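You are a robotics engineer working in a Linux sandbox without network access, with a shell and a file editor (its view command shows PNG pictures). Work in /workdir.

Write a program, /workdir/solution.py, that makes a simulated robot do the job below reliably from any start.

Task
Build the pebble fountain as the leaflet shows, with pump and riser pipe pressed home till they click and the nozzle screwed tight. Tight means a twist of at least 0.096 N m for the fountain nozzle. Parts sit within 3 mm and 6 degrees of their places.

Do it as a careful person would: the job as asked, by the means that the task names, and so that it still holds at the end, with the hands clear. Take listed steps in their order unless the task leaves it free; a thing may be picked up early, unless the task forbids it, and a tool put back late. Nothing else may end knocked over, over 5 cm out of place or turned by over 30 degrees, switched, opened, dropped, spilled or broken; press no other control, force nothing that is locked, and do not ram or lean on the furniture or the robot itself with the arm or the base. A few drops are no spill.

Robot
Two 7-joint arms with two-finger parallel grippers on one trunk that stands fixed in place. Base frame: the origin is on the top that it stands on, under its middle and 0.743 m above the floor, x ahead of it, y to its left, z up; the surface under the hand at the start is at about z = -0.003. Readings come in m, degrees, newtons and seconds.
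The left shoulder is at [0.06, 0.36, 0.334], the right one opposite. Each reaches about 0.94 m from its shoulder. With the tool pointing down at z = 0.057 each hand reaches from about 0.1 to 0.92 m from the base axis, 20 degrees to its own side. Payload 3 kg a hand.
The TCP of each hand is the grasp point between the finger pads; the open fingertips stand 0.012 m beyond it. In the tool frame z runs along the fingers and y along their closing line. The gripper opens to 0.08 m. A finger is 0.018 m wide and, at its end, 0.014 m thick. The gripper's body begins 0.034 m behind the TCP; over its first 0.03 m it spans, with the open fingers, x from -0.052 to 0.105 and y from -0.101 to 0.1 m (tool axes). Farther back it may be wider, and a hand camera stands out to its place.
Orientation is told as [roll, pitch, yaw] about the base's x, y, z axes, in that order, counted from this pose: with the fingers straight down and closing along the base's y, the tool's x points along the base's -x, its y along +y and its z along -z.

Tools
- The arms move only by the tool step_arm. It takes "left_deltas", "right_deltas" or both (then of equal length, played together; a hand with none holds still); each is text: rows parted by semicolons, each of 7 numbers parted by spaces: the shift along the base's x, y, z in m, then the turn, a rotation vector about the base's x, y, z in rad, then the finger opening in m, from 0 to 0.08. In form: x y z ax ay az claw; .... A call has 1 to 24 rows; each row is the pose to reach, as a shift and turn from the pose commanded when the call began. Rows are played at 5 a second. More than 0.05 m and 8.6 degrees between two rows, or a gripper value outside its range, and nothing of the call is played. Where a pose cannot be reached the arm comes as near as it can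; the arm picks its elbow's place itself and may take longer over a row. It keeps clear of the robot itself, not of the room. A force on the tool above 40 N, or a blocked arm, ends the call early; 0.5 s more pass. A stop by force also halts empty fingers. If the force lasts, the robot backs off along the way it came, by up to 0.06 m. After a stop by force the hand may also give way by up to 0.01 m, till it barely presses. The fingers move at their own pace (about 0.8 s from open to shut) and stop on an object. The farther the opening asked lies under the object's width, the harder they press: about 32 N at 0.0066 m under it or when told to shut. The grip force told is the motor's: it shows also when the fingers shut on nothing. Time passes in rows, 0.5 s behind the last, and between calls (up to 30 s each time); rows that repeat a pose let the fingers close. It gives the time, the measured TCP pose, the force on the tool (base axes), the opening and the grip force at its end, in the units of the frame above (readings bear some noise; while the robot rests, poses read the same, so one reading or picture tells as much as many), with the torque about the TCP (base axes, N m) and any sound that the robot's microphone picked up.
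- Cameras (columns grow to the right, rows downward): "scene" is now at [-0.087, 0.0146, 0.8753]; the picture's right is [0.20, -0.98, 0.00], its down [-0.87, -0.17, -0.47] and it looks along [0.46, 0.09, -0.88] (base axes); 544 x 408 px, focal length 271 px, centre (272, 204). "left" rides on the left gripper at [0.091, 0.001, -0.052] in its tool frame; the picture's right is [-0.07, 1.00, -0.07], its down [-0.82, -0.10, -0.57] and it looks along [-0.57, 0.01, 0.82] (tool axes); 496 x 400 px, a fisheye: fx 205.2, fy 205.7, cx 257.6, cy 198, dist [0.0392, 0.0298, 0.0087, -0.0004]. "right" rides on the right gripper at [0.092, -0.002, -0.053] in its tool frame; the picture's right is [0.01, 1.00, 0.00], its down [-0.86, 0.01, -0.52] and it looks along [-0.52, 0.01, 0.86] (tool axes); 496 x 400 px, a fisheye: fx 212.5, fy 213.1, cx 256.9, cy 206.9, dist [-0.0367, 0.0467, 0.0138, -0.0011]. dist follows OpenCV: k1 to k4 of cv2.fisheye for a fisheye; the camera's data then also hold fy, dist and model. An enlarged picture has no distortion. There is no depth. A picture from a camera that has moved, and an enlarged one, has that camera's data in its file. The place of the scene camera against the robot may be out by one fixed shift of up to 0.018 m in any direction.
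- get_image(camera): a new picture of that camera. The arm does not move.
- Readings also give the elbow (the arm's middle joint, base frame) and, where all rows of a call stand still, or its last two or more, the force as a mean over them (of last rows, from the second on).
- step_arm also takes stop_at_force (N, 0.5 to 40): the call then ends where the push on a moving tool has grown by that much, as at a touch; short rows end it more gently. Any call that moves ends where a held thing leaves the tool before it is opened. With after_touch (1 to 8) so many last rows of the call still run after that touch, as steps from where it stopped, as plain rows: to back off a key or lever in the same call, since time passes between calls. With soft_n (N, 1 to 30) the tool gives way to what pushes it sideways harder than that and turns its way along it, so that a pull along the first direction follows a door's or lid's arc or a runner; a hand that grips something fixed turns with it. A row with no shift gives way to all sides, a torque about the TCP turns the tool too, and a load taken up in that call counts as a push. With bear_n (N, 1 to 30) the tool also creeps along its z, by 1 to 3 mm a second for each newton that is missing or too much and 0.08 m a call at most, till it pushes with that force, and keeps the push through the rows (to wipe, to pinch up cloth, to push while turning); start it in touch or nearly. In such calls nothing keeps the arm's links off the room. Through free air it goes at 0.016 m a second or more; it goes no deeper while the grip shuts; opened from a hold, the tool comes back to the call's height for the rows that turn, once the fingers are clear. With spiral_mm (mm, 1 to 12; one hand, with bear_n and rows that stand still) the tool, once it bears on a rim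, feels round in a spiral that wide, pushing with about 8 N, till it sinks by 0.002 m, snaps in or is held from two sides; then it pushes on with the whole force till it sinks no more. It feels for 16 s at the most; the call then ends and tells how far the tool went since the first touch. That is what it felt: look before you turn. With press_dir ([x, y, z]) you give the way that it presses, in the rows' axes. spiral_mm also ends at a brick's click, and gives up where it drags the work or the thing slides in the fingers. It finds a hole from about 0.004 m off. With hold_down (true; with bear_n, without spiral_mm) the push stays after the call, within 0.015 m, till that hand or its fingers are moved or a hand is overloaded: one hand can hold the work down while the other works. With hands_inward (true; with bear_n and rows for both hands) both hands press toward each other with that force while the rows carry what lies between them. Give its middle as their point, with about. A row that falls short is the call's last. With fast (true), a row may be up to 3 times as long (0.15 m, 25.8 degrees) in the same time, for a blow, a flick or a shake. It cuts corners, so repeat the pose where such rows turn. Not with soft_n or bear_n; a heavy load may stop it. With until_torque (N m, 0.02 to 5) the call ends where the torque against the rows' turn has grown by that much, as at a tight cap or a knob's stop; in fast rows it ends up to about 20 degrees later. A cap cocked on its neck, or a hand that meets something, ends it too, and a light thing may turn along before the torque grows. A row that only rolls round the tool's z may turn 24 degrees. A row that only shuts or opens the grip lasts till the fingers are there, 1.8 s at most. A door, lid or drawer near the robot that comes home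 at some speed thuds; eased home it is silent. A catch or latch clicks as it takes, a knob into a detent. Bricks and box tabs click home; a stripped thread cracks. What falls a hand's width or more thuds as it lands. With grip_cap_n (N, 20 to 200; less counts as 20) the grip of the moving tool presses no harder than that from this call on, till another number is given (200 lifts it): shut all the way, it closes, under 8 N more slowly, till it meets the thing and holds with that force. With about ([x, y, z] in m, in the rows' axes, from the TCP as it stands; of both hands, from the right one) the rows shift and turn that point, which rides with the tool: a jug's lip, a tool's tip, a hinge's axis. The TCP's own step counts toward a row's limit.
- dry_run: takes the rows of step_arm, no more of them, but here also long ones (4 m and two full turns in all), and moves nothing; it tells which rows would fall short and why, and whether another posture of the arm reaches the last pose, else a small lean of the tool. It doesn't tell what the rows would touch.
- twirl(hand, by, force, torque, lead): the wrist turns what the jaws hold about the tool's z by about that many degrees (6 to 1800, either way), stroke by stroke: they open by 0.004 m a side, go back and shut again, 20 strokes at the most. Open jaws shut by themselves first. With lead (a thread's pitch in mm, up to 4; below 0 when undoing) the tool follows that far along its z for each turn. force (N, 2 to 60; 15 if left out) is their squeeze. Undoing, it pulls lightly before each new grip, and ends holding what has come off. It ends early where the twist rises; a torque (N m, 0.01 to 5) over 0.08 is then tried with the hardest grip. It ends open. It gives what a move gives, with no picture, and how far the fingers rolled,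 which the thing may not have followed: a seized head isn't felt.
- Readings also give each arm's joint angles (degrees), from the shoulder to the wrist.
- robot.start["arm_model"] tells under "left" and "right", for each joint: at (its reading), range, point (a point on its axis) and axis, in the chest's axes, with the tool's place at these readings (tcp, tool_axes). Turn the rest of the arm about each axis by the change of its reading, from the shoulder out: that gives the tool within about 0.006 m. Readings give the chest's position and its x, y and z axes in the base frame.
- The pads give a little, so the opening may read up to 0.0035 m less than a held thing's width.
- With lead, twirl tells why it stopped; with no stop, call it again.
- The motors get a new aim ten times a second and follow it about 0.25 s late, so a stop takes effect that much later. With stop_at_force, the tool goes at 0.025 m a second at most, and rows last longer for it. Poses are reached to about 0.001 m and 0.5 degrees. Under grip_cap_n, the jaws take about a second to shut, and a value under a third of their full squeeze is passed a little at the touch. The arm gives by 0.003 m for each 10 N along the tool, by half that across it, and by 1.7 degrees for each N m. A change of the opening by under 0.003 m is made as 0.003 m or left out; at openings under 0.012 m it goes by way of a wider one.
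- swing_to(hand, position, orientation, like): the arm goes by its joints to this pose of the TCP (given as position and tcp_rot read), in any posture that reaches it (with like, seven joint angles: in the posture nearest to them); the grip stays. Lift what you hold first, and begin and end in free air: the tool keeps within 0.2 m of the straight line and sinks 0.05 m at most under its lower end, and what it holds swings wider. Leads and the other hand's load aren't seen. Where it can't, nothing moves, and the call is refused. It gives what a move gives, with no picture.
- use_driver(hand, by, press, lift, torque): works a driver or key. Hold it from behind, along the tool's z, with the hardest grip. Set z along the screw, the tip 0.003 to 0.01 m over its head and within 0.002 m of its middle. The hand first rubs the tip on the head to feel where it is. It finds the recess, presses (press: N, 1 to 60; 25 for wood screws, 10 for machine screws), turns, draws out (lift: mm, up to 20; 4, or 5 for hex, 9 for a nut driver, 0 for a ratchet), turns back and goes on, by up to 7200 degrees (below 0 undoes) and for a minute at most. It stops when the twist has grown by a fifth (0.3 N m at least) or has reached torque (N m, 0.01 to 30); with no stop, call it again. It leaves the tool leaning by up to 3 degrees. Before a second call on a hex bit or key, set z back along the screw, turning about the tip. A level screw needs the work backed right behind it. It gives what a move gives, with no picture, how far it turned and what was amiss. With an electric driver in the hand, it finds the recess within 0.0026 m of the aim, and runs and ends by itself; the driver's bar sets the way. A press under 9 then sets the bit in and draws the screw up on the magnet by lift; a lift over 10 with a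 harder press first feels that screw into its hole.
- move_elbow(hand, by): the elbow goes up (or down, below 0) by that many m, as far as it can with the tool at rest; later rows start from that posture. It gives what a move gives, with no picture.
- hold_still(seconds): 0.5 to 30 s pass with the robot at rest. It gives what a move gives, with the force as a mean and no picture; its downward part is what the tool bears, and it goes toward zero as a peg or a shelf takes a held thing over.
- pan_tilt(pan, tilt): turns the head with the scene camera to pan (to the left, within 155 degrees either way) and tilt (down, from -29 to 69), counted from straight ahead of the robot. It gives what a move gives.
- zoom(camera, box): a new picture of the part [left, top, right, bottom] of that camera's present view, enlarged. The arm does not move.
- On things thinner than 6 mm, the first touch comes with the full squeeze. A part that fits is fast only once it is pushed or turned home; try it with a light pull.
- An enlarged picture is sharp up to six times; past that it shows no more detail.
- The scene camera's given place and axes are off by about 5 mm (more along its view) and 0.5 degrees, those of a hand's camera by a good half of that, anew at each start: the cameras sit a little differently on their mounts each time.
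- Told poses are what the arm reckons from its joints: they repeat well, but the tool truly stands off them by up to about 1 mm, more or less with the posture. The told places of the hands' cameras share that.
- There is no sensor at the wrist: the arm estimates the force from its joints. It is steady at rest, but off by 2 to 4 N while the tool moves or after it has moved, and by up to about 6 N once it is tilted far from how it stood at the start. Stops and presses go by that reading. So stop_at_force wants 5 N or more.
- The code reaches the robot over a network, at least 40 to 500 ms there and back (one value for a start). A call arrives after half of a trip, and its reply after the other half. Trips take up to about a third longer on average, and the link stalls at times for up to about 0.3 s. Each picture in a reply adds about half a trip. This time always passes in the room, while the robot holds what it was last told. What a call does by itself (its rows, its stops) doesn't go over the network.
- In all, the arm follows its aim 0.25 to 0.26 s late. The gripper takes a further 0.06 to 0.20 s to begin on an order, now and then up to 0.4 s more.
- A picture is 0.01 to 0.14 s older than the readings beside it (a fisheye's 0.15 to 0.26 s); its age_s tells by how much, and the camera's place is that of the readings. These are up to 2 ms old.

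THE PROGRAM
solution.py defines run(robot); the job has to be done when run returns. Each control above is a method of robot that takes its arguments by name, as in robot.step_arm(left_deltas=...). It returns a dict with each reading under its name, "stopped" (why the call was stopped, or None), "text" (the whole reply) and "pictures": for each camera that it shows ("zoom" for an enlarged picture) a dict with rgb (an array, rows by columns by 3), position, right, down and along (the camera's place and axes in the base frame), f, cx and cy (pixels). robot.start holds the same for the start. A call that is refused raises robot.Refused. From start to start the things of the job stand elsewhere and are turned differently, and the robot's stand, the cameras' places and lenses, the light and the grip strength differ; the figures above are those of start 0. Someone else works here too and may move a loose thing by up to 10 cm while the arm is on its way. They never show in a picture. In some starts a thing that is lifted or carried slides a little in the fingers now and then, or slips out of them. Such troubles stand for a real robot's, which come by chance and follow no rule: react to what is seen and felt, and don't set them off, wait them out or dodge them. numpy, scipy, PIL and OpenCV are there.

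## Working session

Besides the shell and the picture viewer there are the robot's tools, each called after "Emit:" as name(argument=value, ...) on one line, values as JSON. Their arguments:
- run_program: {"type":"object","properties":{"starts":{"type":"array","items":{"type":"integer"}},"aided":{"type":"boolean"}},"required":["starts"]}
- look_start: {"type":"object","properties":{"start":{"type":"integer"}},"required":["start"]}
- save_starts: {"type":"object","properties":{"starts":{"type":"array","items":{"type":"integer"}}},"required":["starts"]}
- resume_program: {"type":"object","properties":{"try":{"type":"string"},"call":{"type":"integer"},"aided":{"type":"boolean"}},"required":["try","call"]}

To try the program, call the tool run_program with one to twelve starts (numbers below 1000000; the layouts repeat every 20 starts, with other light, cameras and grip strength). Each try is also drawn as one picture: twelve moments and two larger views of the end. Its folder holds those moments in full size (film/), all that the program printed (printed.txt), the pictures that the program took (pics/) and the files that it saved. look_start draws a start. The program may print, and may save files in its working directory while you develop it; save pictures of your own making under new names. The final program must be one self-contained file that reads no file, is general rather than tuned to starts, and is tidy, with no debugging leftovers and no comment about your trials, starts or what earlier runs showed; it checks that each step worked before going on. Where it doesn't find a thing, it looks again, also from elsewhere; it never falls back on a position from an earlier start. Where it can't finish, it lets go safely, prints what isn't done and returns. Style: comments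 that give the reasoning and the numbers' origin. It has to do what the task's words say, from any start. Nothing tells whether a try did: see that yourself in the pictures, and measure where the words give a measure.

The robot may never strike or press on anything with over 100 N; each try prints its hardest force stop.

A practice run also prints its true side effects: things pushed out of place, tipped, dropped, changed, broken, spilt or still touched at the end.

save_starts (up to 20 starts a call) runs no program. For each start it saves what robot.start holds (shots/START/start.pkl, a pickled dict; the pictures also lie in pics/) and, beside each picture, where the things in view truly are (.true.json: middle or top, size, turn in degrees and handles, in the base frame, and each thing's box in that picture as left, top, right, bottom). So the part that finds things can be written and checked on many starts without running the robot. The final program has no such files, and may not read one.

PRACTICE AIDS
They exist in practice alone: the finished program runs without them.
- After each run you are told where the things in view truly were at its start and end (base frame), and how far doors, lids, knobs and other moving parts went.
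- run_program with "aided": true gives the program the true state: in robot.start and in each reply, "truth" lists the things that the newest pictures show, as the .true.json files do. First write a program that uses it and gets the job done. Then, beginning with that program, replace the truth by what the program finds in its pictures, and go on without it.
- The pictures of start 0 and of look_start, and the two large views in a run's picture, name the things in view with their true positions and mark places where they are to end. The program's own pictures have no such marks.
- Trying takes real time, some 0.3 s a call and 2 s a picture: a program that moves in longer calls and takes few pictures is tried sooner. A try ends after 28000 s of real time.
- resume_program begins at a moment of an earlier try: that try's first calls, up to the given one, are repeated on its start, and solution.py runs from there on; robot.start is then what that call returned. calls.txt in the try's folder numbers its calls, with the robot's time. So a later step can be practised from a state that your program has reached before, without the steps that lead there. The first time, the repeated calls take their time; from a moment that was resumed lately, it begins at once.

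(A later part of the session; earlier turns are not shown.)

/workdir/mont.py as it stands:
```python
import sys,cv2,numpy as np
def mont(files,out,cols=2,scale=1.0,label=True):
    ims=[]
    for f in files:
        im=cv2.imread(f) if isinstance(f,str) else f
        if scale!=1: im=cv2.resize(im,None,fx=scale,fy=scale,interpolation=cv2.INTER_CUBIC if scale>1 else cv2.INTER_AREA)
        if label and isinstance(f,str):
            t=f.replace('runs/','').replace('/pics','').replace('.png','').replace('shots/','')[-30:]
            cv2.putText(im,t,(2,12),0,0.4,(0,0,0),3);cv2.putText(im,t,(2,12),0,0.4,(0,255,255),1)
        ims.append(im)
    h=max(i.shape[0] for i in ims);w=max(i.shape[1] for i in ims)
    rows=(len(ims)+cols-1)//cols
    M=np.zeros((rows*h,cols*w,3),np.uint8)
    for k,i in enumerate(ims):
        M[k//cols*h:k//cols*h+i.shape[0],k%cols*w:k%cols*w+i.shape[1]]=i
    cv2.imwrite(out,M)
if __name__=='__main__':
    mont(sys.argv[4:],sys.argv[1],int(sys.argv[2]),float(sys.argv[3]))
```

```bash
cd /workdir && cat src/50_find.py src/15_body.py; cat opts.py why.sh lg.sh dev.py
```

```text
# ---------------------------------------------------------------- finding things

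# The stretch of table that is mapped (m): all that the hands can reach.
MAP_FROM, MAP_TO = np.array([-0.3, -1.1]), np.array([1.1, 1.1])
FINE, COARSE = 0.002, 0.01


def map_cells(step, z):
    x, y = (low + step * np.arange(round((high - low) / step)) for low, high in zip(MAP_FROM, MAP_TO))
    return np.stack(np.meshgrid(x, y, [z], indexing="ij"), -1)[:, :, 0]


def tones(picture):
    """For each pixel, in logarithms: green over red, green over blue, and lightness."""
    log = np.log(picture.smooth() + DARK_LEVEL)
    return np.dstack([log[..., 1] - log[..., 0], log[..., 1] - log[..., 2], log.mean(2)])


# How far the tones of a bare surface stray: shade changes its lightness far more than its hue.
MAT_SPREAD, WOOD_SPREAD = np.array([0.08, 0.12, 1.1]), np.array([0.1, 0.18, 0.3])


def mat_tone(picture, table):
    """The mat is the greenest of the common tones on the table ahead."""
    points = map_cells(0.02, table)[20:48, 30:80].reshape(-1, 3)
    found = picture.sample(picture.project(points[picture.shows(points)])[None], tones(picture))[0]
    scaled = found / MAT_SPREAD
    common = cKDTree(scaled).query_ball_point(scaled, 0.5, return_length=True)
    return found[np.argmax(common * (common > common.max() / 4) * np.exp(10 * found[:, 0]))]


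def against(pixels, tone, spread):
    """The pixels' tones less a surface's, which first settles on this picture, and where they match it."""
    off = pixels - tone
    for _ in range(2):
        near = off[::4, ::4][np.linalg.norm(off[::4, ::4] / spread, axis=2) < 1]
        if len(near) > 300:
            off -= np.median(near, 0)
    # Shade goes deeper than sheen goes bright.
    return off, np.linalg.norm(np.maximum(off * [1, 1, 1.5], -off) / spread, axis=2) < 1


class Thing:
    def __init__(self, kind, T, scale, quality=1.0):
        self.kind, self.T, self.scale, self.quality = kind, T, scale, quality

    @property
    def place(self):
        return self.T[:3, 3]

    @property
    def top(self):
        return max(solid[:, 2].max() for solid in self.solids())

    @property
    def whole(self):
        """The same thing as the upright sort, whichever side it lies on."""
        lie = self.kind.lie
        return Thing(self.kind.whole, self.T @ pose(lie[:3, 3] * self.scale / 1000, lie[:3, :3]), self.scale, self.quality)

    def at(self, T):
        return Thing(self.kind, T, self.scale, self.quality)

    def solids(self):
        return [apply(self.T, solid * self.scale / 1000) for solid in self.kind.solids]

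    def boxes(self):
        return [self.T @ box(*(self.scale * np.array([s.min(0), s.max(0)]).T)) for s in self.kind.solids]

    def footprint(self):
        return cv2.convexHull(np.float32(1000 * self.solids()[0][:, :2]))

    def overlaps(self, other):
        a, b = self.footprint(), other.footprint()
        return cv2.intersectConvexConvex(a, b)[0] > 0.2 * min(cv2.contourArea(a), cv2.contourArea(b))


def edge_image(picture, bare, blur):
    return np.dstack([np.log(picture.smooth(blur) + DARK_LEVEL) @ OPPONENT.T,
                      cv2.GaussianBlur(np.float32(bare), (0, 0), blur)])


def best_match(shape, scale, places, yaws, step, picture, image):
    """The place and turn at which a shape's edges meet the most contrast; places are `step` mm apart."""
    middle = places.mean(0)
    best = -1, None, scale
    for yaw in yaws:
        points, directions = (x[::3] for x in model_edges(shape, upright(middle, yaw), scale, picture))
        apart = max(1.0, 0.8 * step * pixels_per_mm(picture, points.mean(0)))
        across = apart * edge_pixels(picture, points, directions)[1]
        pixels = picture.project(points + (places - middle)[:, None])
        change = picture.sample(pixels + across, image) - picture.sample(pixels - across, image)
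        contrast = np.linalg.norm(change[..., :3], axis=2)
        score = np.mean((contrast / (contrast + 0.15) + abs(change[..., 3])) * picture.holds(pixels), 1)
        if score.max() > best[0]:
            best = score.max(), upright(places[score.argmax()], yaw), scale
    return best


def match_near(shape, thing, picture, far, turned=0):
    """The best pose for a shape within `far` mm and `turned` degrees of where a thing is thought to be."""
    steps = np.linspace(-far, far, 21) / 1000
    places = thing.place + np.stack(np.meshgrid(steps, steps, [0]), -1).reshape(-1, 3)
    step, yaws = far / 10, yaw_of(thing.T) + np.arange(-turned, turned + 1, 2)
    size = pixels_per_mm(picture, model_edges(shape, thing.T, thing.scale, picture)[0].mean(0))
    image = edge_image(picture, np.zeros(picture.rgb.shape[:2]), 0.4 * step * size)
    return best_match(shape, thing.scale, places, yaws, step, picture, image)[1]


class Search:
    """Looks for parts that stand at height z in one picture; `bare` marks the empty ground in it."""

    def __init__(self, picture, bare, z, within=None):
        self.picture, self.bare, self.z = picture, bare, z
        coarse = map_cells(5 * COARSE, z)
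        if within is None:
            within = coarse[picture.holds(picture.project(coarse), 0)]
        low, high = within.min(0) - 0.05, within.max(0) + 0.05
        self.cells = np.stack(np.meshgrid(*(np.arange(low[k], high[k], FINE) for k in (0, 1)), [z],
                                          indexing="ij"), -1)[:, :, 0]
        # Ground that shows through a part's hole (13 mm) does not count as ground.
        ground = cv2.medianBlur(np.uint8(picture.marked(self.cells, bare)), 3)
        self.ground = cv2.morphologyEx(ground, cv2.MORPH_OPEN, disc(0.007 / FINE))
        self.tints = picture.sample(picture.project(self.cells), picture.tints)
        self.inland = 1000 * FINE * cv2.distanceTransform(1 - self.ground, cv2.DIST_L2, 5).clip(0, 999)

    def patches(self, kind, step):
        """Groups of places where an island in the ground is about as wide as the part."""
        body = kind.solids[0]
        half_width, height = np.ptp(body[:, :2], axis=0).min() / 2, body[:, 2].max()
        around = 2 * int((kind.radius + 0.3 * height + 15) / 1000 / FINE) + 1
        # A straight shore leaves this share of ground in the window; an island leaves more.
        shore = 0.5 - self.inland / (1000 * FINE * around)
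        fits = cv2.blur(np.float32(self.ground), (around, around)) > shore + 0.05
        fits &= (self.inland > 0.75 * half_width) & (self.inland < 1.15 * half_width + 0.5 * height + 3)
        fits &= cv2.blur(np.float32(kind.coloured(self.tints)), (int(half_width / 500 / FINE),) * 2) > 0.3
        every = max(1, round(step / 1000 / FINE))
        labels, count = ndimage.label(fits[::every, ::every], np.ones((3, 3)))
        eye = self.picture.eye
        for label, window in enumerate(ndimage.find_objects(labels), 1):
            places = self.cells[::every, ::every][window][labels[window] == label]
            yield places + (eye - places) * [1, 1, 0] * height / 2000 / (eye[2] - self.z)

    def standing_free(self, thing):
        """The share of a thing's silhouette that is not ground and has ground just outside it."""
        picture = self.picture
        inside = picture.silhouette(thing.solids())
        if not inside.any():
            return 0.0
        out = (cv2.distanceTransform(np.uint8(~inside), cv2.DIST_L2, 3) - 1.5) / pixels_per_mm(picture, thing.place)
        # A shiny part tints the ground for some 5 mm around it.
        return self.bare[(out > 3) & (out < 9)].mean() * (1 - self.bare[inside].mean())

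    def sightings(self, kind, scales):
        """All that may be such a part, each with a quality of up to 1; of several scales, the best is refined."""
        step = max(2.0, kind.radius / 25)
        yaws = np.linspace(0, 180, int(kind.radius / step) + 4 if kind.period else 1, endpoint=False)
        image = edge_image(self.picture, self.bare, 0.7 + 0.15 * step)
        matches = [(*max((best_match(kind.rough, scale, places, yaws, step, self.picture, image)
                          for scale in scales), key=first), places) for places in self.patches(kind, step)]
        sigma = doubt(across=2 * step, yaw=10 * bool(kind.period), size=len(scales) - 1)
        found = []
        for score, T, scale, places in sorted(matches, key=first)[-5:]:
            if score > 0.55:
                # The circles of a round part also match each other, so its island's middle is tried too.
                guesses = [T] if kind.period else [T, upright(places.mean(0))]
                fit = best_fit(kind, [self.picture], guesses, scale, sigma, step, rough=True)
                thing = Thing(kind, fit.T, fit.scale)
                thing.quality = fit.closeness * fit.seen ** 0.5 * (0.2 + 0.8 * self.standing_free(thing))
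                thing.pic = self.picture  #DEV
                found.append(thing)
        return found

    def leaflets(self):
        """Poses and scales for the leaflets: pale cards that face the robot, with ground at their lower edge."""
        shore = self.cells[::2, ::2][abs(self.inland[::2, ::2] - 4) < 3]
        middle = shore + LEAFLET_FACE.mean(0) / 1000
        pale = LEAFLET.coloured(self.picture.tints) & ~self.bare
        pale = cv2.blur(np.float32(pale), (int(250 * pixels_per_mm(self.picture, middle.mean(0))),) * 2)
        shore = shore[self.picture.marked(middle, pale > 0.5) & self.picture.shows(middle)]
        image, yaws = edge_image(self.picture, self.bare, 1.2), np.arange(-30, 31, 2)
        while len(shore):
            _, T, scale = max((best_match(LEAFLET.shape, scale, shore, yaws, 6, self.picture, image)
                               for scale in np.arange(0.85, 1.2, 0.03)), key=first)
            shore = shore[np.linalg.norm(shore - T[:3, 3], axis=1) > 0.4]
            yield T, scale


def closest(fits):
    return max(fits, key=lambda fit: fit.closeness)


def best_fit(kind, pictures, guesses, *more, rough=False):
    """The two ends of a pebble, or of the board, differ only a little, so both are tried."""
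    shape, ways = kind.rough if rough else kind.shape, (0, 180) if kind.period == 360 else (0,)
    return closest(Fit(shape, pictures, T @ upright([0, 0, 0], way), *more) for T in guesses for way in ways)


# ---------------------------------------------------------------- the robot's body

def box(x, y, z, pitch=0.0):
    """A box from its spans in mm, pitched about its middle: the map from the cube [-1, 1]^3 to metres."""
    spans = np.array([x, y, z]) / 1000
    return pose(spans.mean(1), turn([0, 1, 0], pitch) * np.ptp(spans, axis=1) / 2)


def skin(boxes, spacing):
    """Points on the faces of boxes, at most `spacing` apart."""
    found = []
    for B in boxes:
        counts = np.ceil(2 * np.linalg.norm(B[:3, :3], axis=0) / spacing).astype(int) + 1
        grid = np.stack(np.meshgrid(*(np.linspace(-1, 1, n) for n in counts)), -1).reshape(-1, 3)
        found.append(apply(B, grid[abs(grid).max(1) == 1]))
    return np.concatenate(found)


# The gripper in its tool frame: the data sheet's figures, refined on pictures of the hand.
PALM = [box((-22, 22), (-102, 102), (-50, -34)),
        box((-32, 32), (-104, 104), (-105, -50)),
        box((-45, 45), (-95, 95), (-145, -105)),        # wrist
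        box((-53, -27), (-21, 21), (-81, -42)),         # housing opposite the camera
        box((22, 80), (-6, 6), (-91, -77), -24),        # camera stalk
        box((75, 100), (-14, 14), (-80, -45), -42)]     # camera
SIGHT = pose(rotation=turn([0, 1, 0], -58))  # the tool's frame, turned so that z runs from the camera to the pads
FINGER_TIP, FINGER_HALF_WIDTH, WIDEST = 0.012, 0.009, 0.08


def fingers(opening):
    inner = 500 * opening
    return [B for side in (1, -1) for B in (
        box((-9, 9), (side * inner, side * (inner + 14)), (-6, 12)),
        box((-10.5, 10.5), (side * (inner + 5), side * (inner + 27)), (-40, -6)))]


def balls(centres, radius):
    """Spheres as rows of x, y, z and radius; `centres` lists arrays of equal shape."""
    centres = np.stack(centres, -2)
    return np.concatenate([centres, np.full(centres.shape[:-1] + (1,), radius)], -1)


HAND_BALLS = np.r_[balls([np.array([0, y, -0.07]) for y in np.linspace(-0.075, 0.075, 5)], 0.042),
                   balls([np.array([0, y, -0.125]) for y in (-0.05, 0, 0.05)], 0.048),
                   balls([np.array([x, 0, -0.065]) for x in (-0.035, 0.055, 0.087)], 0.033),
                   balls([np.array([0, y, -0.015]) for y in (-0.035, 0.035)], 0.02)]
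# The post that carries the head: its foot, the plate on it and the pole, which leans back.
POST_BALLS = np.r_[balls([np.array([0, 0, z]) for z in (0.01, 0.04)], 0.052),
                   balls([np.array([x, 0, 0.09]) for x in (-0.06, -0.015, 0.03)], 0.034),
                   balls(list(np.linspace([0, 0, 0.12], [-0.17, 0, 0.85], 20)), 0.03),
                   balls([np.array([-0.12, 0, 0.88])], 0.1)]
# Circles (x, y, radius) round the flat plates on which the arms and the post stand.
ROBOT_FEET = ((0.02, 0.36, 0.22), (0.02, -0.36, 0.22), (-0.02, 0, 0.13))


def stand_balls(shoulder):
    """The part of an arm that never moves, from the table up to the shoulder."""
    return np.r_[shoulder[:2], 0, 0] + np.array([
        [-0.005, 0, 0.03, 0.075], [-0.07, 0, 0.03, 0.085], [0.006, 0, 0.09, 0.063], [0, 0, 0.145, 0.066],
        [0, 0, 0.21, 0.06], [0, 0, 0.27, 0.073]])


def arm_balls(kinematics, q):
    """For postures q: the tool poses, and spheres round the upper arm and the forearm."""
    T, points, axes = kinematics.forward(q)
    p, a = np.swapaxes(points, 0, 1), np.swapaxes(axes, 0, 1)
    back = a[4] * np.sign(np.sum(a[4] * (p[3] - p[4]), 1, keepdims=True))
    upper = [balls([p[1] + s * a[1] for s in (-0.06, 0.06)], 0.068),
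             balls([p[1] + s * (p[2] - p[1]) for s in (0.25, 0.45, 0.65, 0.85)], 0.067)]
    fore = [balls([p[3] + s * a[3] for s in (-0.05, 0.05)] + [p[4] + s * back for s in (0.2, 0.26, 0.32)], 0.062),
            balls([p[4] + s * back + t * a[5] for s in (0, 0.07, 0.14) for t in (-0.075, 0.075)], 0.05),
            balls([p[4]] + [p[6] - s * T[:, :3, 2] for s in (0.02, 0.07, 0.12)], 0.052)]
    return T, np.concatenate(upper, 1), np.concatenate(fore, 1)


def hand_balls(tools, load, grow=0.0):
    """Spheres round the hand and its load, for each of several tool poses."""
    spheres = np.tile(np.r_[HAND_BALLS, load] + [0, 0, 0, grow], (len(tools), 1, 1))
    spheres[..., :3] = carried(tools, spheres[..., :3])
    return spheres


def carried(tools, points):
    """Tool-frame points under each of several tool poses."""
    return points @ transposed(tools[:, :3, :3]) + tools[:, None, :3, 3]


def gap(these, those):
    """The least distance between two sets of spheres, for each posture."""
    a, b = these[..., :3], those[..., :3]
    squared = np.sum(a * a, -1)[..., :, None] + np.sum(b * b, -1)[..., None, :] - 2 * a @ transposed(b)
    return (np.sqrt(abs(squared)) - these[..., :, None, 3] - those[..., None, :, 3]).min((-1, -2))


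def cubes(spheres):
    """Boxes that hide about as much as the spheres do."""
    return [pose(ball[:3], 0.85 * ball[3] * np.eye(3)) for ball in spheres]
from lib import *
W,A=loadstate(sys.argv[1]) if "/" in sys.argv[1] else loadworld(int(sys.argv[1]));W.loose=[t for t in W.loose if t.kind is not PIPE];x,y=map(float,sys.argv[2:4])
part=min(W.loose,key=lambda t:np.hypot(t.place[0]-x,t.place[1]-y));print(part.kind.name,part.place)
pl=Planner(W,A,part)
for lean in (0,10,-10,20,-20,30,-30,45,-45,55):
    G=list(pl.grips(part,lean,0,10));print('lean',lean,'grips',len(G),end=' ')
    for a in A:
        S=[s for s in (pl.station(a,g[0]) for g in G) if s]
        if S:
            s=min(S,key=lambda s:s.strain);q=a.kinematics.follow(s.postures[0],-s.rise*UP);sp=pl.margins(a,q)[1][0]
            print('|',a.hand,len(S),'strain %.1f yaw %.0f'%(s.strain,yaw_of(s.tool)),'spare %.0f@%d'%(1000*sp.min(),sp.argmin()),q[0].round(),end=' ')
    print()
cv2.imwrite('tmp/a.png',mapimg(pl))
#!/bin/sh
# why.sh RUN_START [n] : lines before each trouble
grep -B${2:-1} "^!!" $(ls -d /workdir/runs/$1)/log.txt | grep -v "^--" | sed 's/  */ /g; s/hand out of reach, approached as far as the arm can//' | cut -c1-${W:-300}
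#!/bin/sh
# lg.sh RUN_START(e.g. 033*61) [from-step [to-step]] : compact log
f=$(ls -d /workdir/runs/$1)/log.txt
awk -v a=${2:-0} -v b=${3:-99} '/^== step/{s=$3} s>=a && s<=b' $f | grep -E "^  fit|==|  in |STOP|REFUSED|heard|rolled|push|^!!" | grep -v "_hold " | sed -e 's/stopped in row//; s/(.* hand): the force on the tool changed.*//; s/ seen [0-9.]*//; s/ clo [0-9.]*//; s/^  fit [0-9]*_\([0-9a-z_]*\) [a-z ]* sup/\1/; s/  */ /g' | awk '{k=$1; sub(/^[0-9]*_/,"",k); if(!(k=="measure_seat" && k==p)) print; p=k}' | cut -c1-${W:-140}


# ======================= development harness (not in the final file)
import pickle,time,sys,os,traceback
np.set_printoptions(suppress=True,precision=2,linewidth=200)
cv2.setNumThreads(1)
LOG=open('log.txt','w',buffering=1)
KINDS={k.name:k for k in [s[0] for s in STEPS]+[BASIN,BOARD,LEAFLET]}
class Proxy:
    def __init__(s,r): s.r=r;s.n=0;s.start=r.start;s.Refused=r.Refused;s.truth=None
    def __getattr__(s,name):
        def call(**kw):
            s.n+=1
            try: L=getattr(s.r,name)(**kw)
            except s.Refused as e: print(s.n,name,'REFUSED',str(e)[:40],kw.get('hand'),[a.q.tolist() for a in JOB.arms if a.hand==kw.get('hand')],np.round(kw.get('like',0),1).tolist(),file=LOG);raise
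            if name not in('zoom','get_image'):
                h=kw.get('hand') or ('left' if 'left_deltas' in kw else 'right');f=sys._getframe(1);st=[]
                while f and len(st)<9: st.append(f.f_code.co_name);f=f.f_back
                x={k:v for k,v in L.items() if k in('heard','fingers rolled') or 'reach' in k or 'hardest press' in k}
                print(s.n,'%.0f'%L['clock'],'<'.join(a for a in st[2:] if a[0]!='<' and a not in("build","run","fill","play","follow","glide","swing","finish")),h[0],(np.array(L[h+'_position'])*1000).round(1),'F',L[h+'_contact_force'],'w',L[h+'_gripper_width'],('STOP '+L['stopped'][:70]) if L['stopped'] else '',x or '',file=LOG)
            return L
        return call
KINDS.update({k.name+str(i):v for k in list(KINDS.values()) for i,v in enumerate(k.sides)})
def plain(t): return t and ([n for n,k in KINDS.items() if k is t.kind][0],t.T,t.scale,t.quality)
def unplain(d): return d and Thing(KINDS[d[0]],*d[1:])
def overlay(fit,pic,size=230):
    k=size/pic.size.max();im=cv2.resize((255*(pic.rgb[:,:,::-1]/255.)**.65).astype(np.uint8),None,fx=k,fy=k,interpolation=cv2.INTER_AREA)
    P=model_edges(fit.shape,fit.T,fit.scale,pic)[0]
    for u in pic.project(P)[pic.shows(P)]: cv2.circle(im,tuple((((u+.5)*k-.5)*16).round().astype(int)),12,(255,0,255),-1,cv2.LINE_AA,4)
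    out=np.zeros((size,size,3),np.uint8);out[:im.shape[0],:im.shape[1]]=im[::-1,::-1][:size,:size];return out
_init=Fit.__init__;NF=[0]
def _fit(s,shape,pictures,T,scale,sigma,*a,**k):
    s.dev=[p.mount for p in pictures],T,scale,sigma;_init(s,shape,pictures,T,scale,sigma,*a,**k)
def record(s,who):
    cams,T,scale,sigma=s.dev;pictures=s.pictures
    NF[0]+=1;d=JOB.world.checked;tag='%02d_%03d_%s'%(d,NF[0],who)
    print('  fit',tag,STEPS[min(d,18)][0].name,'sup %.2f/%.2f'%(s.support,s.closeness),'mv',s.moved[sigma>1e-4].round(1),'at',(1000*s.T[:3,3]).round(1),'%.1f sc %.3f'%(yaw_of(s.T),s.scale),file=LOG)
    for i,p in enumerate(pictures[-2:]):
        im=overlay(s,p);cv2.putText(im,'%d %s %.2f'%(d,who[:10],s.support),(2,12),0,.4,(0,255,255),1);cv2.imwrite('f%s_%d.jpg'%(tag,i),im)
    pickle.dump(dict(T0=T,T=s.T,scale0=scale,scale=s.scale,sigma=sigma,kit=JOB.world.scale,support=s.support,tools=[a.tool for a in JOB.arms],pics=[dict({k:v for k,v in p.__dict__.items() if k not in('rgb','tints','bare','robot')},mount=c,rgb=cv2.imencode('.jpg',p.rgb,[1,97,7,0x111111])[1]) for p,c in zip(pictures,cams)]),open('f%s.pkl'%tag,'wb'))
Fit.__init__=_fit
_fill=Job.fill
def dump(s,name):
    W=s.world;R=s.rig.robot
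    pickle.dump(dict(start={k:v for k,v in R.start.items() if k!='truth'},world={k:v for k,v in W.__dict__.items() if k in('mounts','clutter','bare','done','checked')},fallen=[k.name for k in W.fallen],one={k:plain(getattr(W,k)) for k in('basin','board')},many={k:[plain(t) for t in getattr(W,k)] for k in('loose','leaflets','mistaken')},mat=s.mat,arms=[(a.tool,a.opening,a.q,plain(a.held)) for a in s.arms]),open('%s%d.pkl'%(name,R.n),'wb'))
def fill(s,seat):
    W=s.world;dump(s,'s')
    if W.done>=UNTIL: raise KeyboardInterrupt
    print('== step',W.done,seat.kind.name,'call',s.rig.robot.n,'cpu %.0f'%time.process_time(),'loose',len(W.loose),file=LOG)
    try: _fill(s,seat)
    except Trouble: dump(s,'t');raise
Job.fill=fill
_run=run;_jinit=Job.__init__
def jinit(s,robot):
    global JOB
    JOB=s
    if not RESUME: return _jinit(s,robot)
    D=pickle.load(open('/workdir/runs/%s/s%d.pkl'%RESUME,'rb'));now=robot.start;robot.start=D['start'];robot.n=RESUME[1]
    _jinit(s,robot);W=s.world;W.__dict__.update(D['world']);s.mat=D['mat'];s.calibrated=True
    s.rig.do('hold_still',seconds=.5)
    for k,v in D['one'].items(): setattr(W,k,unplain(v))
    for k,v in D['many'].items(): setattr(W,k,[unplain(x) for x in v])
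    for a,d in zip(s.arms,D['arms']): a.opening=d[1]
    W.fallen={KINDS[n] for n in D['fallen']}
    def once(): del s.survey
    s.survey=once
Job.__init__=jinit
def run(robot):
    t=time.time()
    try: _run(Proxy(robot))
    except KeyboardInterrupt: pass
    except Exception: print(traceback.format_exc()[-700:])
    print('steps',JOB.world.done,'calls',JOB.rig.robot.n,'real %.0f cpu %.0f'%(time.time()-t,time.process_time()),'MB',__import__('resource').getrusage(0).ru_maxrss//1024)
RESUME=None;UNTIL=99
```

```bash
cd /workdir && cat lib.py; ls runs | tail -8; for s in 72 78 84 91 93; do echo "== $s"; grep -n '!!' runs/043*$s/log.txt | cut -c1-160; done
```

```text
import glob,pickle,time,sys
for f in sorted(glob.glob('src/*.py')): exec(compile(open(f).read(),f,'exec'))
from mont import mont
np.set_printoptions(suppress=True,precision=2,linewidth=200)
SURV=sorted(glob.glob('runs/02[78]_start*/survey.pkl'))
STARTS=[int(f[14:16]) for f in SURV]
def surv(s): return pickle.load(open([f for f in SURV if f'start{s}/' in f][0],'rb'))
def survpics(S):
    K={h:Kinematics(S['start'],h) for h in HANDS};out=[]
    for cam,key,d,L in S['pics']:
        sc=cubes(POST_BALLS[:-1])
        for h in HANDS:
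            T,u,f=arm_balls(K[h],L[h+'_joint angles'])
            sc+=cubes(np.r_[u[0],f[0],stand_balls(K[h].shoulder)])+[T[0]@B for B in PALM+fingers(.08)]
        p=Picture(d,None,np.eye(4),sc,key!='zoom');p.camera=cam;out.append(p)
    return out
def drawon(pic,things,gamma=.7,label=True):
    im=(255*(pic.rgb[:,:,::-1]/255.)**gamma).astype(np.uint8)
    for t in things:
        P,_=model_edges(t.kind.shape if hasattr(t,'kind') else t.shape,t.T,t.scale,pic)
        U=pic.project(P)[pic.shows(P)]
        for u in U: cv2.circle(im,tuple((u*16).round().astype(int)),14,(255,0,255),-1,cv2.LINE_AA,4)
        if len(U) and label and hasattr(t,'kind'): cv2.putText(im,'%s %.2f'%(t.kind.name[:3],t.quality),tuple(U.max(0).astype(int)),0,.4,(0,255,255),1)
    return im
NAMES={'fountain basin':BASIN,'filter cartridge':FILTER,'candle cup':CUP,'white pebble':WHITE,'grey pebble':GREY,'fountain deck':DECK,'black pebble':BLACK,'red pebble':RED,'tea light':LIGHT,'spacer ring':RING,'fountain pump':PUMP,'yellow pebble':YELLOW}
def trueworld(s):
    S=surv(s);P=survpics(S);tr=S['truth'][0]
    for p in P:
        if p.whole: tone=mat_tone(p,0)
        p.tints,p.bare=against(tones(p),tone,MAT_SPREAD)
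    W=World();W.basin=Thing(BASIN,upright([*tr['centre'][:2],tr['foot_top_z'][0]],tr['yaw']),tr['size'][0]/.251)
    W.basin.T=upright(W.basin.place,-90+wrap(yaw_of(W.basin.T)+90,180));W.line_up_scene(P[:9])
    for p in P: p.remount(W.mounts[p.camera]);p.screens+=W.basin.boxes()
    return S,P,W
exec(open('learn.py').read())

KINDS={k.name:k for k in {s[0] for s in STEPS}}
class FakeArm:
    def __init__(s,start,h):
        s.hand=h;s.kinematics=Kinematics(start,h);s.stand=stand_balls(s.kinematics.shoulder);s.failures=[];s.q=PARKED
        o=Kinematics(start,HANDS[h=='left']);T,u,f=arm_balls(o,PARKED)
        s.neighbour=np.r_[stand_balls(o.shoulder),u[0],f[0],hand_balls(T,NO_LOAD)[0]]
def loadworld(s):
    D=pickle.load(open(f'tmp/w{s}.pkl','rb'));W=World();W.basin=Thing(BASIN,D['basin'],D['scale']);W.board=Thing(BOARD,D['board'],W.scale);W.clutter=D['clutter'];W.bare=D.get('bare')
    W.loose=[Thing(KINDS[n],T,W.scale,q) for n,T,q in D['loose']]
    W.leaflets=[Thing(LEAFLET,*l) for l in D.get('leaflets',[])]
    return W,[FakeArm(D['start'],h) for h in HANDS]
def mapimg(pl):
    h=np.clip((pl.heights-pl.world.table)/.35,0,1)**.5
    return cv2.applyColorMap(np.uint8(255*h),cv2.COLORMAP_TURBO)[::-1,::-1][50:620,100:1000]

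def loadfit(f):
    D=pickle.load(open(f,'rb'));P=[]
    for d in D['pics']:
        p=Picture.__new__(Picture);p.__dict__.update(d);p.rgb=cv2.imdecode(p.rgb,1);p.remount(p.mount);P.append(p)
    return D,P

KINDS.update({k.name:k for k in (BASIN,BOARD,LEAFLET)});KINDS.update({k.name+str(i):v for k in list(KINDS.values()) for i,v in enumerate(k.sides)})
def unplain(d): return d and Thing(KINDS[d[0]],*d[1:])
def loadstate(pat):
    "pat like 040*71/t716"
    D=pickle.load(open(glob.glob(f'runs/{pat}.pkl')[0],'rb'));W=World();W.__dict__.update(D['world'])
    for k,v in D['one'].items(): setattr(W,k,unplain(v))
    for k,v in D['many'].items(): setattr(W,k,[unplain(x) for x in v])
    A=[FakeArm(D['start'],h) for h in HANDS]
    for a,d in zip(A,D['arms']): a.tool,a.opening,a.q,a.held=*d[:3],unplain(d[3])
    return W,A
042_start73
042_start75
043_start72
043_start77
043_start78
043_start84
043_start91
043_start93
== 72
28:!! the views of the basin do not agree
168:!! the filter slipped out of the fingers
182:!! no filter can be reached
200:!! no filter can be reached
218:!! no filter can be reached
== 78
182:!! the pipe slipped out of the fingers
386:!! the left hand fell short: out of reach
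429:!! the left hand fell short: out of reach
476:!! the left hand fell short: out of reach
521:!! the left hand fell short: out of reach
== 84
15:!! the views of the basin do not agree
29:!! the views of the basin do not agree
43:!! the views of the basin do not agree
57:!! the views of the basin do not agree
== 91
200:!! the pipe is not where it seemed to be
215:!! no pipe is to be seen
228:!! no pipe can be reached
247:!! no pipe can be reached
== 93
162:!! the filter slipped out of the fingers
175:!! no filter can be reached
188:!! no filter can be reached
203:!! no filter can be reached
```

```bash
cd /workdir && sed -n 1,30p runs/043*84/log.txt | cut -c1-200; ls runs/043*84 | head -40
```

```text
1 2 park_arms<scene_pictures<measure_basin l [499.4  -6.6 419.8] F [0.2, 1.3, -0.8] w 0.08  
2 3 park_arms<scene_pictures<measure_basin r [ 493.3 -459.3  420.7] F [-1.0, -0.1, -1.1] w 0.08  
3 6 swing_to<park_arms<scene_pictures<measure_basin<survey l [357.7 569.  482.2] F [-0.3, 0.4, -0.3] w 0.08  
4 8 swing_to<park_arms<scene_pictures<measure_basin<survey r [ 357.9 -568.9  482. ] F [0.4, -0.2, -0.8] w 0.08  
5 10 measure_basin<survey<_run_code r [ 358.  -568.9  482. ] F [0.2, -0.3, -0.7] w 0.08  
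7 14 swing_to<travel<visit<look_at<calibrate l [420.5 293.2 338.8] F [2.1, -1.1, 1.1] w 0.08  
8 16 swing_to<travel<visit<look_at<calibrate l [239.   96.8 210.4] F [1.1, 0.4, -0.4] w 0.08  
9 18 move<visit<look_at l [238.6  97.2 211.1] F [0.3, 0.8, -0.3] w 0.08  
  fit 00_001_calibrate pump sup 1.00/0.82 mv [ 0.1  0.1  0.1  0.3  0.3 -0. ] at [226.2 114.6   0.5] -175.2 sc 0.977
15 26 swing_to<travel<visit<look_at<calibrate l [248.8  71.5 249.3] F [-0.1, 1.1, 0.3] w 0.08  
16 28 swing_to<travel<visit<look_at<calibrate l [248.9  71.2 148.9] F [-0.9, 1.3, 0.8] w 0.08  
17 30 move<visit<look_at l [248.6  72.5 149.1] F [-0.7, 1.4, 0.9] w 0.08  
  fit 00_002_calibrate pump sup 0.92/0.73 mv [-0.1 -0.2  0.1 -0.2 -0.1 -0. ] at [229.3 110.6  -2.8] -175.1 sc 0.977
  in cal [ 227.22  113.63   -7.25 -175.07    1.     -0.12   -0.26] 1.001 [-2.6   1.15 -4.49] 0.4
!! the views of the basin do not agree
20 32 swing_to<travel<park<park_arms<scene_pictures<measure_basin l [249.1  72.6 248.4] F [-0.3, 0.6, -0.5] w 0.08  
21 35 swing_to<travel<park<park_arms<scene_pictures l [427.7 294.4 361.6] F [-1.1, -0.4, -0.7] w 0.08  
22 39 swing_to<travel<park<park_arms<scene_pictures l [358.  568.9 482.1] F [-0.6, 0.3, -0.3] w 0.08  
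23 40 measure_basin<survey<_run_code r [ 357.8 -568.9  482. ] F [-0.5, -0.5, 0.2] w 0.08  
25 44 swing_to<travel<visit<look_at<calibrate l [420.2 291.8 339.3] F [1.6, -0.1, 1.2] w 0.08  
26 46 swing_to<travel<visit<look_at<calibrate l [236.7  96.8 210.3] F [1.9, 0.5, -0.4] w 0.08  
27 48 move<visit<look_at l [237.1  96.8 211.7] F [1.9, 0.2, -0.6] w 0.08  
  fit 00_003_calibrate pump sup 1.00/0.81 mv [-0.   0.1  0.1  0.3  0.3 -0. ] at [226.1 114.3   0.4] -175.1 sc 0.977
33 56 swing_to<travel<visit<look_at<calibrate l [249.1  71.4 248.9] F [0.4, 0.8, 0.1] w 0.08  
34 58 swing_to<travel<visit<look_at<calibrate l [248.6  70.9 149.1] F [0.4, 0.9, -0.1] w 0.08  
35 60 move<visit<look_at l [249.5  72.1 149.2] F [0.2, 0.5, -0.2] w 0.08  
  fit 00_004_calibrate pump sup 0.93/0.72 mv [-0.1 -0.1  0.1 -0.1 -0.1 -0. ] at [229.5 110.8  -2.5] -175.1 sc 0.977
  in cal [ 227.33  113.53   -6.61 -174.98    1.     -0.17   -0.25] 0.999 [-2.88  0.82 -4.59] 0.6
!! the views of the basin do not agree
38 63 swing_to<travel<park<park_arms<scene_pictures<measure_basin l [249.6  72.8 248.4] F [-0.6, 0.3, -0.7] w 0.08  
calls.txt
f00_001_calibrate.pkl
f00_001_calibrate_0.jpg
f00_001_calibrate_1.jpg
f00_002_calibrate.pkl
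f00_002_calibrate_0.jpg
f00_002_calibrate_1.jpg
f00_003_calibrate.pkl
f00_003_calibrate_0.jpg
f00_003_calibrate_1.jpg
f00_004_calibrate.pkl
f00_004_calibrate_0.jpg
f00_004_calibrate_1.jpg
f00_005_calibrate.pkl
f00_005_calibrate_0.jpg
f00_005_calibrate_1.jpg
f00_006_calibrate.pkl
f00_006_calibrate_0.jpg
f00_006_calibrate_1.jpg
f00_007_calibrate.pkl
f00_007_calibrate_0.jpg
f00_007_calibrate_1.jpg
f00_008_calibrate.pkl
f00_008_calibrate_0.jpg
f00_008_calibrate_1.jpg
film
film.png
log.txt
pics
printed.txt
solution.py
```

```bash
cd /workdir && cat src/10_kin.py | sed -n 1,199p
```

```text
from collections import namedtuple
from copy import copy
from functools import lru_cache
from itertools import combinations, islice, product

import cv2
import numpy as np
from scipy import ndimage, optimize
from scipy.spatial import cKDTree
from scipy.spatial.transform import Rotation

UP = np.array([0.0, 0.0, 1.0])
FINGERS_DOWN = np.diag([-1.0, 1.0, -1.0])
HANDS = ("left", "right")


class Trouble(Exception):
    """A step did not work out; the caller may try it again."""


class Refusal(Trouble):
    """The robot would not do a call."""


# ---------------------------------------------------------------- geometry

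def unit(v):
    v = np.asarray(v, float)
    return v / np.maximum(np.linalg.norm(v, axis=-1, keepdims=True), 1e-12)


def first(row):
    return row[0]


def wrap(angle, period=360.0):
    return (angle + period / 2) % period - period / 2


def turn(axis, degrees):
    """Rotation matrices about one axis, for any array of angles."""
    k = np.cross(np.eye(3), axis)
    a = np.radians(degrees)[..., None, None]
    return np.eye(3) + np.sin(a) * k + (1 - np.cos(a)) * (k @ k)


def pose(position=(0, 0, 0), rotation=np.eye(3)):
    T = np.eye(4)
    T[:3, :3], T[:3, 3] = rotation, position
    return T


def upright(position, yaw=0.0):
    return pose(position, turn(UP, yaw))


def shifted(T, by):
    return pose(T[:3, 3] + by, T[:3, :3])


def inverse(T):
    return pose(-T[:3, :3].T @ T[:3, 3], T[:3, :3].T)


def apply(T, points):
    return np.asarray(points, float) @ T[:3, :3].T + T[:3, 3]


def yaw_of(T):
    return np.degrees(np.arctan2(T[1, 0], T[0, 0]))


def tilt_of(T):
    return np.degrees(np.arccos(np.clip(T[2, 2], -1, 1)))


def rotvec(R):
    return Rotation.from_matrix(R).as_rotvec()


def from_rotvec(v):
    return Rotation.from_rotvec(v).as_matrix()


def tool_axes(yaw, lean=0.0):
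    """Fingers down, leaning about their closing line; lean > 0 raises the camera's side."""
    return turn(UP, yaw) @ turn([0, 1, 0], lean) @ FINGERS_DOWN


def angle_about(axis, u, v):
    """The angle about axis that takes u to v."""
    cos = np.sum(u * v, -1) - (u @ axis) * (v @ axis)
    return np.degrees(np.arctan2(np.cross(u, v) @ axis, cos))


def two_angles(a, b, u, v, branch):
    """Angles with turn(a) @ turn(b) @ u = v (Paden-Kahan 2); NaN where there are none."""
    u, v, ab, normal = unit(u), unit(v), a @ b, np.cross(a, b)
    s = (ab * (u @ b) - v @ a) / (ab * ab - 1)
    t = (ab * (v @ a) - u @ b) / (ab * ab - 1)
    rest = (1 - s * s - t * t - 2 * s * t * ab) / (normal @ normal)
    r = branch * np.sqrt(np.where(rest >= 0, rest, np.nan))
    between = s[..., None] * a + t[..., None] * b + r[..., None] * normal
    return angle_about(a, between, v), angle_about(b, u, between)


def rotate(R, v):
    return (R @ v[..., None])[..., 0]


def transposed(R):
    return np.swapaxes(R, -1, -2)


class Kinematics:
    """One arm's model, from robot.start["arm_model"]. Joint angles are in degrees."""

    def __init__(self, start, hand):
        model = start["arm_model"][hand]
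        chest = np.array(start["chest position"])
        self.at = np.array(model["at"])
        self.low, self.high = np.array(model["range"]).T
        self.points = np.array(model["point"]) + chest
        self.axes = unit(model["axis"])
        axes = Rotation.from_matrix(np.array(model["tool_axes"]).T).as_matrix()
        self.tool = pose(np.array(model["tcp"]) + chest, axes)
        self.shoulder = self.points[1]

    def forward(self, q):
        """Tool poses, joint points and joint axes for postures q (n by 7)."""
        q = np.atleast_2d(q)
        R, p = np.tile(np.eye(3), (len(q), 1, 1)), np.zeros((len(q), 3))
        points, axes = [], []
        for point, axis, angle in zip(self.points, self.axes, (q - self.at).T):
            points.append(R @ point + p)
            axes.append(R @ axis)
            R = R @ turn(axis, angle)
            p = points[-1] - R @ point
        T = np.tile(np.eye(4), (len(q), 1, 1))
        T[:, :3, :3], T[:, :3, 3] = R, p
        return T @ self.tool, np.stack(points, 1), np.stack(axes, 1)

    def jacobian(self, q):
        T, points, axes = self.forward(q)
        linear = np.cross(axes, T[:, None, :3, 3] - points)
        return T, transposed(np.concatenate([linear, axes], 2))

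    def postures(self, T, step=6.0):
        """All postures that reach T, with the last joint sampled every `step` degrees."""
        a, shoulder, elbow, wrist = self.axes, self.shoulder, self.points[3], self.points[5]
        t7 = np.arange(self.low[6] + 3, self.high[6] - 3, step) - self.at[6]
        G = T @ inverse(self.tool)
        R = G[:3, :3] @ turn(a[6], -t7)
        reach = apply(G, self.points[6]) + R @ (wrist - self.points[6]) - shoulder
        # The distance from shoulder to wrist sets the elbow; it keeps the side it bends to.
        upper, fore = shoulder - elbow, wrist - elbow
        cos = (upper @ upper + fore @ fore - np.sum(reach**2, 1))
        cos /= 2 * np.linalg.norm(upper) * np.linalg.norm(fore)
        bend = angle_about(a[3], upper, fore)
        t4 = np.sign(bend) * np.degrees(np.arccos(np.where(abs(cos) <= 1, cos, np.nan))) - bend
        R4 = turn(a[3], t4)
        found = []
        for wrist_branch in (1, -1):
            t5, t6 = two_angles(a[4], a[5], rotate(transposed(R), -reach),
                                transposed(R4) @ upper - fore, wrist_branch)
            R3 = R @ transposed(R4 @ turn(a[4], t5) @ turn(a[5], t6))
            for shoulder_branch in (1, -1):
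                t1, t2 = two_angles(a[0], a[1], a[2], R3 @ a[2], shoulder_branch)
                rest = transposed(turn(a[0], t1) @ turn(a[1], t2)) @ R3
                t3 = angle_about(a[2], a[3], rest @ a[3])
                found.append(np.stack([t1, t2, t3, t4, t5, t6, t7], 1))
        middle = (self.low + self.high) / 2
        q = np.concatenate(found)
        q = middle + wrap(q[np.isfinite(q).all(1)] + self.at - middle)
        return q[self.slack(q) > 1]

    def slack(self, q):
        """Degrees left to the nearest joint end."""
        return np.minimum(q - self.low, self.high - q).min(-1)

    def strain(self, q, easy):
        """About 1 for easy postures; it grows near joint ends and where the tool loses a freedom."""
        weakest = np.linalg.svd(self.jacobian(q)[1], compute_uv=False)[:, -1]
        return np.sum(((q - easy) / 120) ** 2, 1) + 12 / self.slack(q) + 0.06 / weakest

    def follow(self, q, by):
        """The postures after a straight shift of the tool with least joint motion; NaN if out of reach."""
        q = np.atleast_2d(q).copy()
        begin = self.forward(q)[0]
        steps = int(np.linalg.norm(by) / 0.02) + 1
        for k in range(1, steps + 3):
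            T, J = self.jacobian(q)
            E = begin[:, :3, :3] @ transposed(T[:, :3, :3])
            twist = (E - transposed(E))[:, [2, 0, 1], [1, 2, 0]] / 2
            error = np.c_[begin[:, :3, 3] + np.multiply(by, min(k / steps, 1)) - T[:, :3, 3], twist]
            pull = np.linalg.solve(J @ transposed(J) + 1e-5 * np.eye(6), error[..., None])
            q += np.degrees((transposed(J) @ pull)[..., 0])
        q[np.linalg.norm(error, axis=1) > 0.002] = np.nan
        return q
```

```bash
cd /workdir && cat src/20_cam.py | sed -n 1,101p; ls runs/043*84/pics | head -8; cat runs/043*84/pics/$(ls runs/043*84/pics | grep json | sed -n 4p) | head -c 700; cat t8.py
```

```text
# ---------------------------------------------------------------- pictures

DARK_LEVEL = 12.0  # grey levels added before the logarithm, to keep down the grain in the dark
# Hue counts double against lightness: an edge in hue is never a shadow's.
OPPONENT = np.array([[1 / 3, 1 / 3, 1 / 3], [1.5, -1.5, 0], [0.5, 0.5, -1]], np.float32)


class Picture:
    """A picture with its camera.

    `mount` corrects the camera's told pose, in the frame of the `carrier` (a hand, or the camera itself).
    The boxes in `screens`, at first those of the `robot`, hide what is behind them.
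    """

    def __init__(self, data, carrier=None, mount=np.eye(4), robot=(), whole=True):
        self.rgb = np.ascontiguousarray(data["rgb"], np.uint8)
        self.size = np.array(self.rgb.shape[1::-1])
        told = pose(data["position"], np.array([data["right"], data["down"], data["along"]]).T)
        self.carrier = told if carrier is None else carrier
        self.bracket = inverse(self.carrier) @ told
        self.remount(mount)
        self.focal = np.array([data["f"], data.get("fy", data["f"])])
        self.centre = np.array([data["cx"], data["cy"]]) - 0.5  # told from the picture's corner
        self.dist = data.get("dist")
        self.robot, self.screens, self.whole = robot, list(robot), whole
        self.tints = self.bare = None

    def remount(self, mount):
        self.mount, self.T = mount, self.carrier @ mount @ self.bracket

    @property
    def eye(self):
        return self.T[:3, 3]

    def project(self, points):
        """Pixels of base-frame points; those behind the camera land far outside."""
        c = (np.asarray(points, float) - self.eye) @ self.T[:3, :3]
        if self.dist is None:
            return self.centre + self.focal * c[..., :2] / np.maximum(c[..., 2:], 1e-4)
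        r = np.hypot(c[..., 0], c[..., 1]) + 1e-12
        a = np.minimum(np.arctan2(r, c[..., 2]), 1.6)
        a = a * np.polyval(np.r_[self.dist[::-1], 1], a * a)
        return self.centre + self.focal * c[..., :2] * (a / r)[..., None]

    def holds(self, pixels, margin=4):
        inside = np.all((pixels >= margin) & (pixels <= self.size - 1 - margin), -1)
        if self.dist is not None:  # a fisheye's picture ends at a circle nearly as wide as its frame
            inside &= np.linalg.norm(pixels - self.centre, axis=-1) < 0.47 * self.size[0]
        return inside

    def shows(self, points, screens=None):
        """Which points lie in the picture with no screen between them and the lens."""
        seen = self.holds(self.project(points))
        if len(points) and self.screens:
            boxes, middle = np.array(screens or self.screens), points.mean(0)
            aside = np.cross(boxes[:, :3, 3] - self.eye, unit(middle - self.eye))
            room = np.linalg.norm(aside, axis=1) - np.linalg.norm(boxes[:, :3, :3], axis=(1, 2))
            housing = 0.02 / np.linalg.norm(points - self.eye, axis=1)
            for into in np.linalg.inv(boxes[room < np.linalg.norm(points - middle, axis=1).max()]):
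                rays = into[:3, :3] @ (points - self.eye).T + 1e-12
                closest, half = -apply(into, self.eye)[:, None] / rays, 1 / abs(rays)
                enter, leave = (closest - half).max(0), (closest + half).min(0)
                seen &= (enter < housing) | (enter > np.minimum(leave, 1))
        return seen

    def frame(self, points):
        """The box for an enlarged picture of some points."""
        pixels = self.project(points)
        low = np.clip(pixels.min(0), 0, self.size - 40)
        return np.r_[low, np.clip(pixels.max(0), low + 40, self.size)].astype(int).tolist()

    def sample(self, pixels, image):
        return cv2.remap(image, np.clip(pixels, -9, 9999).astype(np.float32), None, cv2.INTER_LINEAR,
                         borderMode=cv2.BORDER_REPLICATE)

    def marked(self, points, mask):
        """Which points fall on the true pixels of a mask."""
        pixels = self.project(points)
        u = np.clip(np.rint(pixels), 0, self.size - 1).astype(int)
        return mask[u[..., 1], u[..., 0]] & self.holds(pixels, 0)

    def silhouette(self, clouds, grow=0):
        """The mask of some convex clouds, grown by so many pixels."""
        mask = np.zeros(self.rgb.shape[:2], np.uint8)
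        for cloud in clouds:
            if self.dist is not None and len(cloud) < 10:  # a fisheye bends long straight edges
                cloud = np.linspace(cloud[:, None], cloud[None], 7).reshape(-1, 3)
            pixels = self.project(cloud)
            if self.holds(pixels, 0).any():
                cv2.fillConvexPoly(mask, cv2.convexHull(np.rint(pixels.clip(-9999, 9999)).astype(np.int32)), 1)
        return cv2.dilate(mask, disc(grow)) > 0

    def smooth(self, blur=1.0):
        return cv2.GaussianBlur(self.rgb.astype(np.float32), (0, 0), blur)


def disc(radius):
    steps = np.arange(-int(radius + 0.5), int(radius + 0.5) + 1)
    return np.uint8(np.hypot(*np.meshgrid(steps, steps)) <= radius + 0.5)
000_left.json
000_left.png
000_right.json
000_right.png
000_scene.json
000_scene.png
007_scene.json
007_scene.png
{"position": [-0.0917, 0.0001, 0.8703], "right": [0.0009, -1.0, 0.0], "down": [-0.913, -0.0008, -0.4078], "along": [0.4078, 0.0004, -0.913], "f": 245.8, "cx": 272.0, "cy": 204.0, "age_s": 0.02}exec(open('lib.py').read())
from multiprocessing import Pool
cv2.setNumThreads(1)
def one(s):
    W,A=loadworld(s);t=time.time();out=[];ims=[]
    for i,st in enumerate(STEPS):
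        W.done=i;seat=W.seated(st);c=[p for p in W.loose if p.kind is st[0]]
        m=None
        for tag,how in (('','fitting'),('S','staging')):
            for p in c:
                pl=Planner(W,A,p);m=getattr(pl,how)(p,seat)
                if m: break
            if m: break
        if m: out.append(tag+m.take.arm.hand[0]+'%.0f'%(180-tilt_of(m.take.tool))+':%.0f'%m.cost)
        else:
            out.append('XX'+st[0].name[:4]);im=mapimg(Planner(W,A)).copy();u=np.array([1100-1-100,700-1-50])-((p.place[:2]-MAP_FROM)/FINE)[::-1]
            im=cv2.getRectSubPix(im,(200,200),tuple(u));cv2.putText(im,'%d %s'%(s,p.kind.name),(5,15),0,.5,(255,255,255));ims.append(im)
        W.loose.remove(p)
    print(s,'%.0fs'%(time.time()-t),' '.join(out),flush=True);return ims
with Pool(2) as p: ims=sum(p.map(one,[int(a) for a in sys.argv[1:]] or STARTS,1),[])
if ims: mont(ims,'tmp/a.png',7,.9)
```

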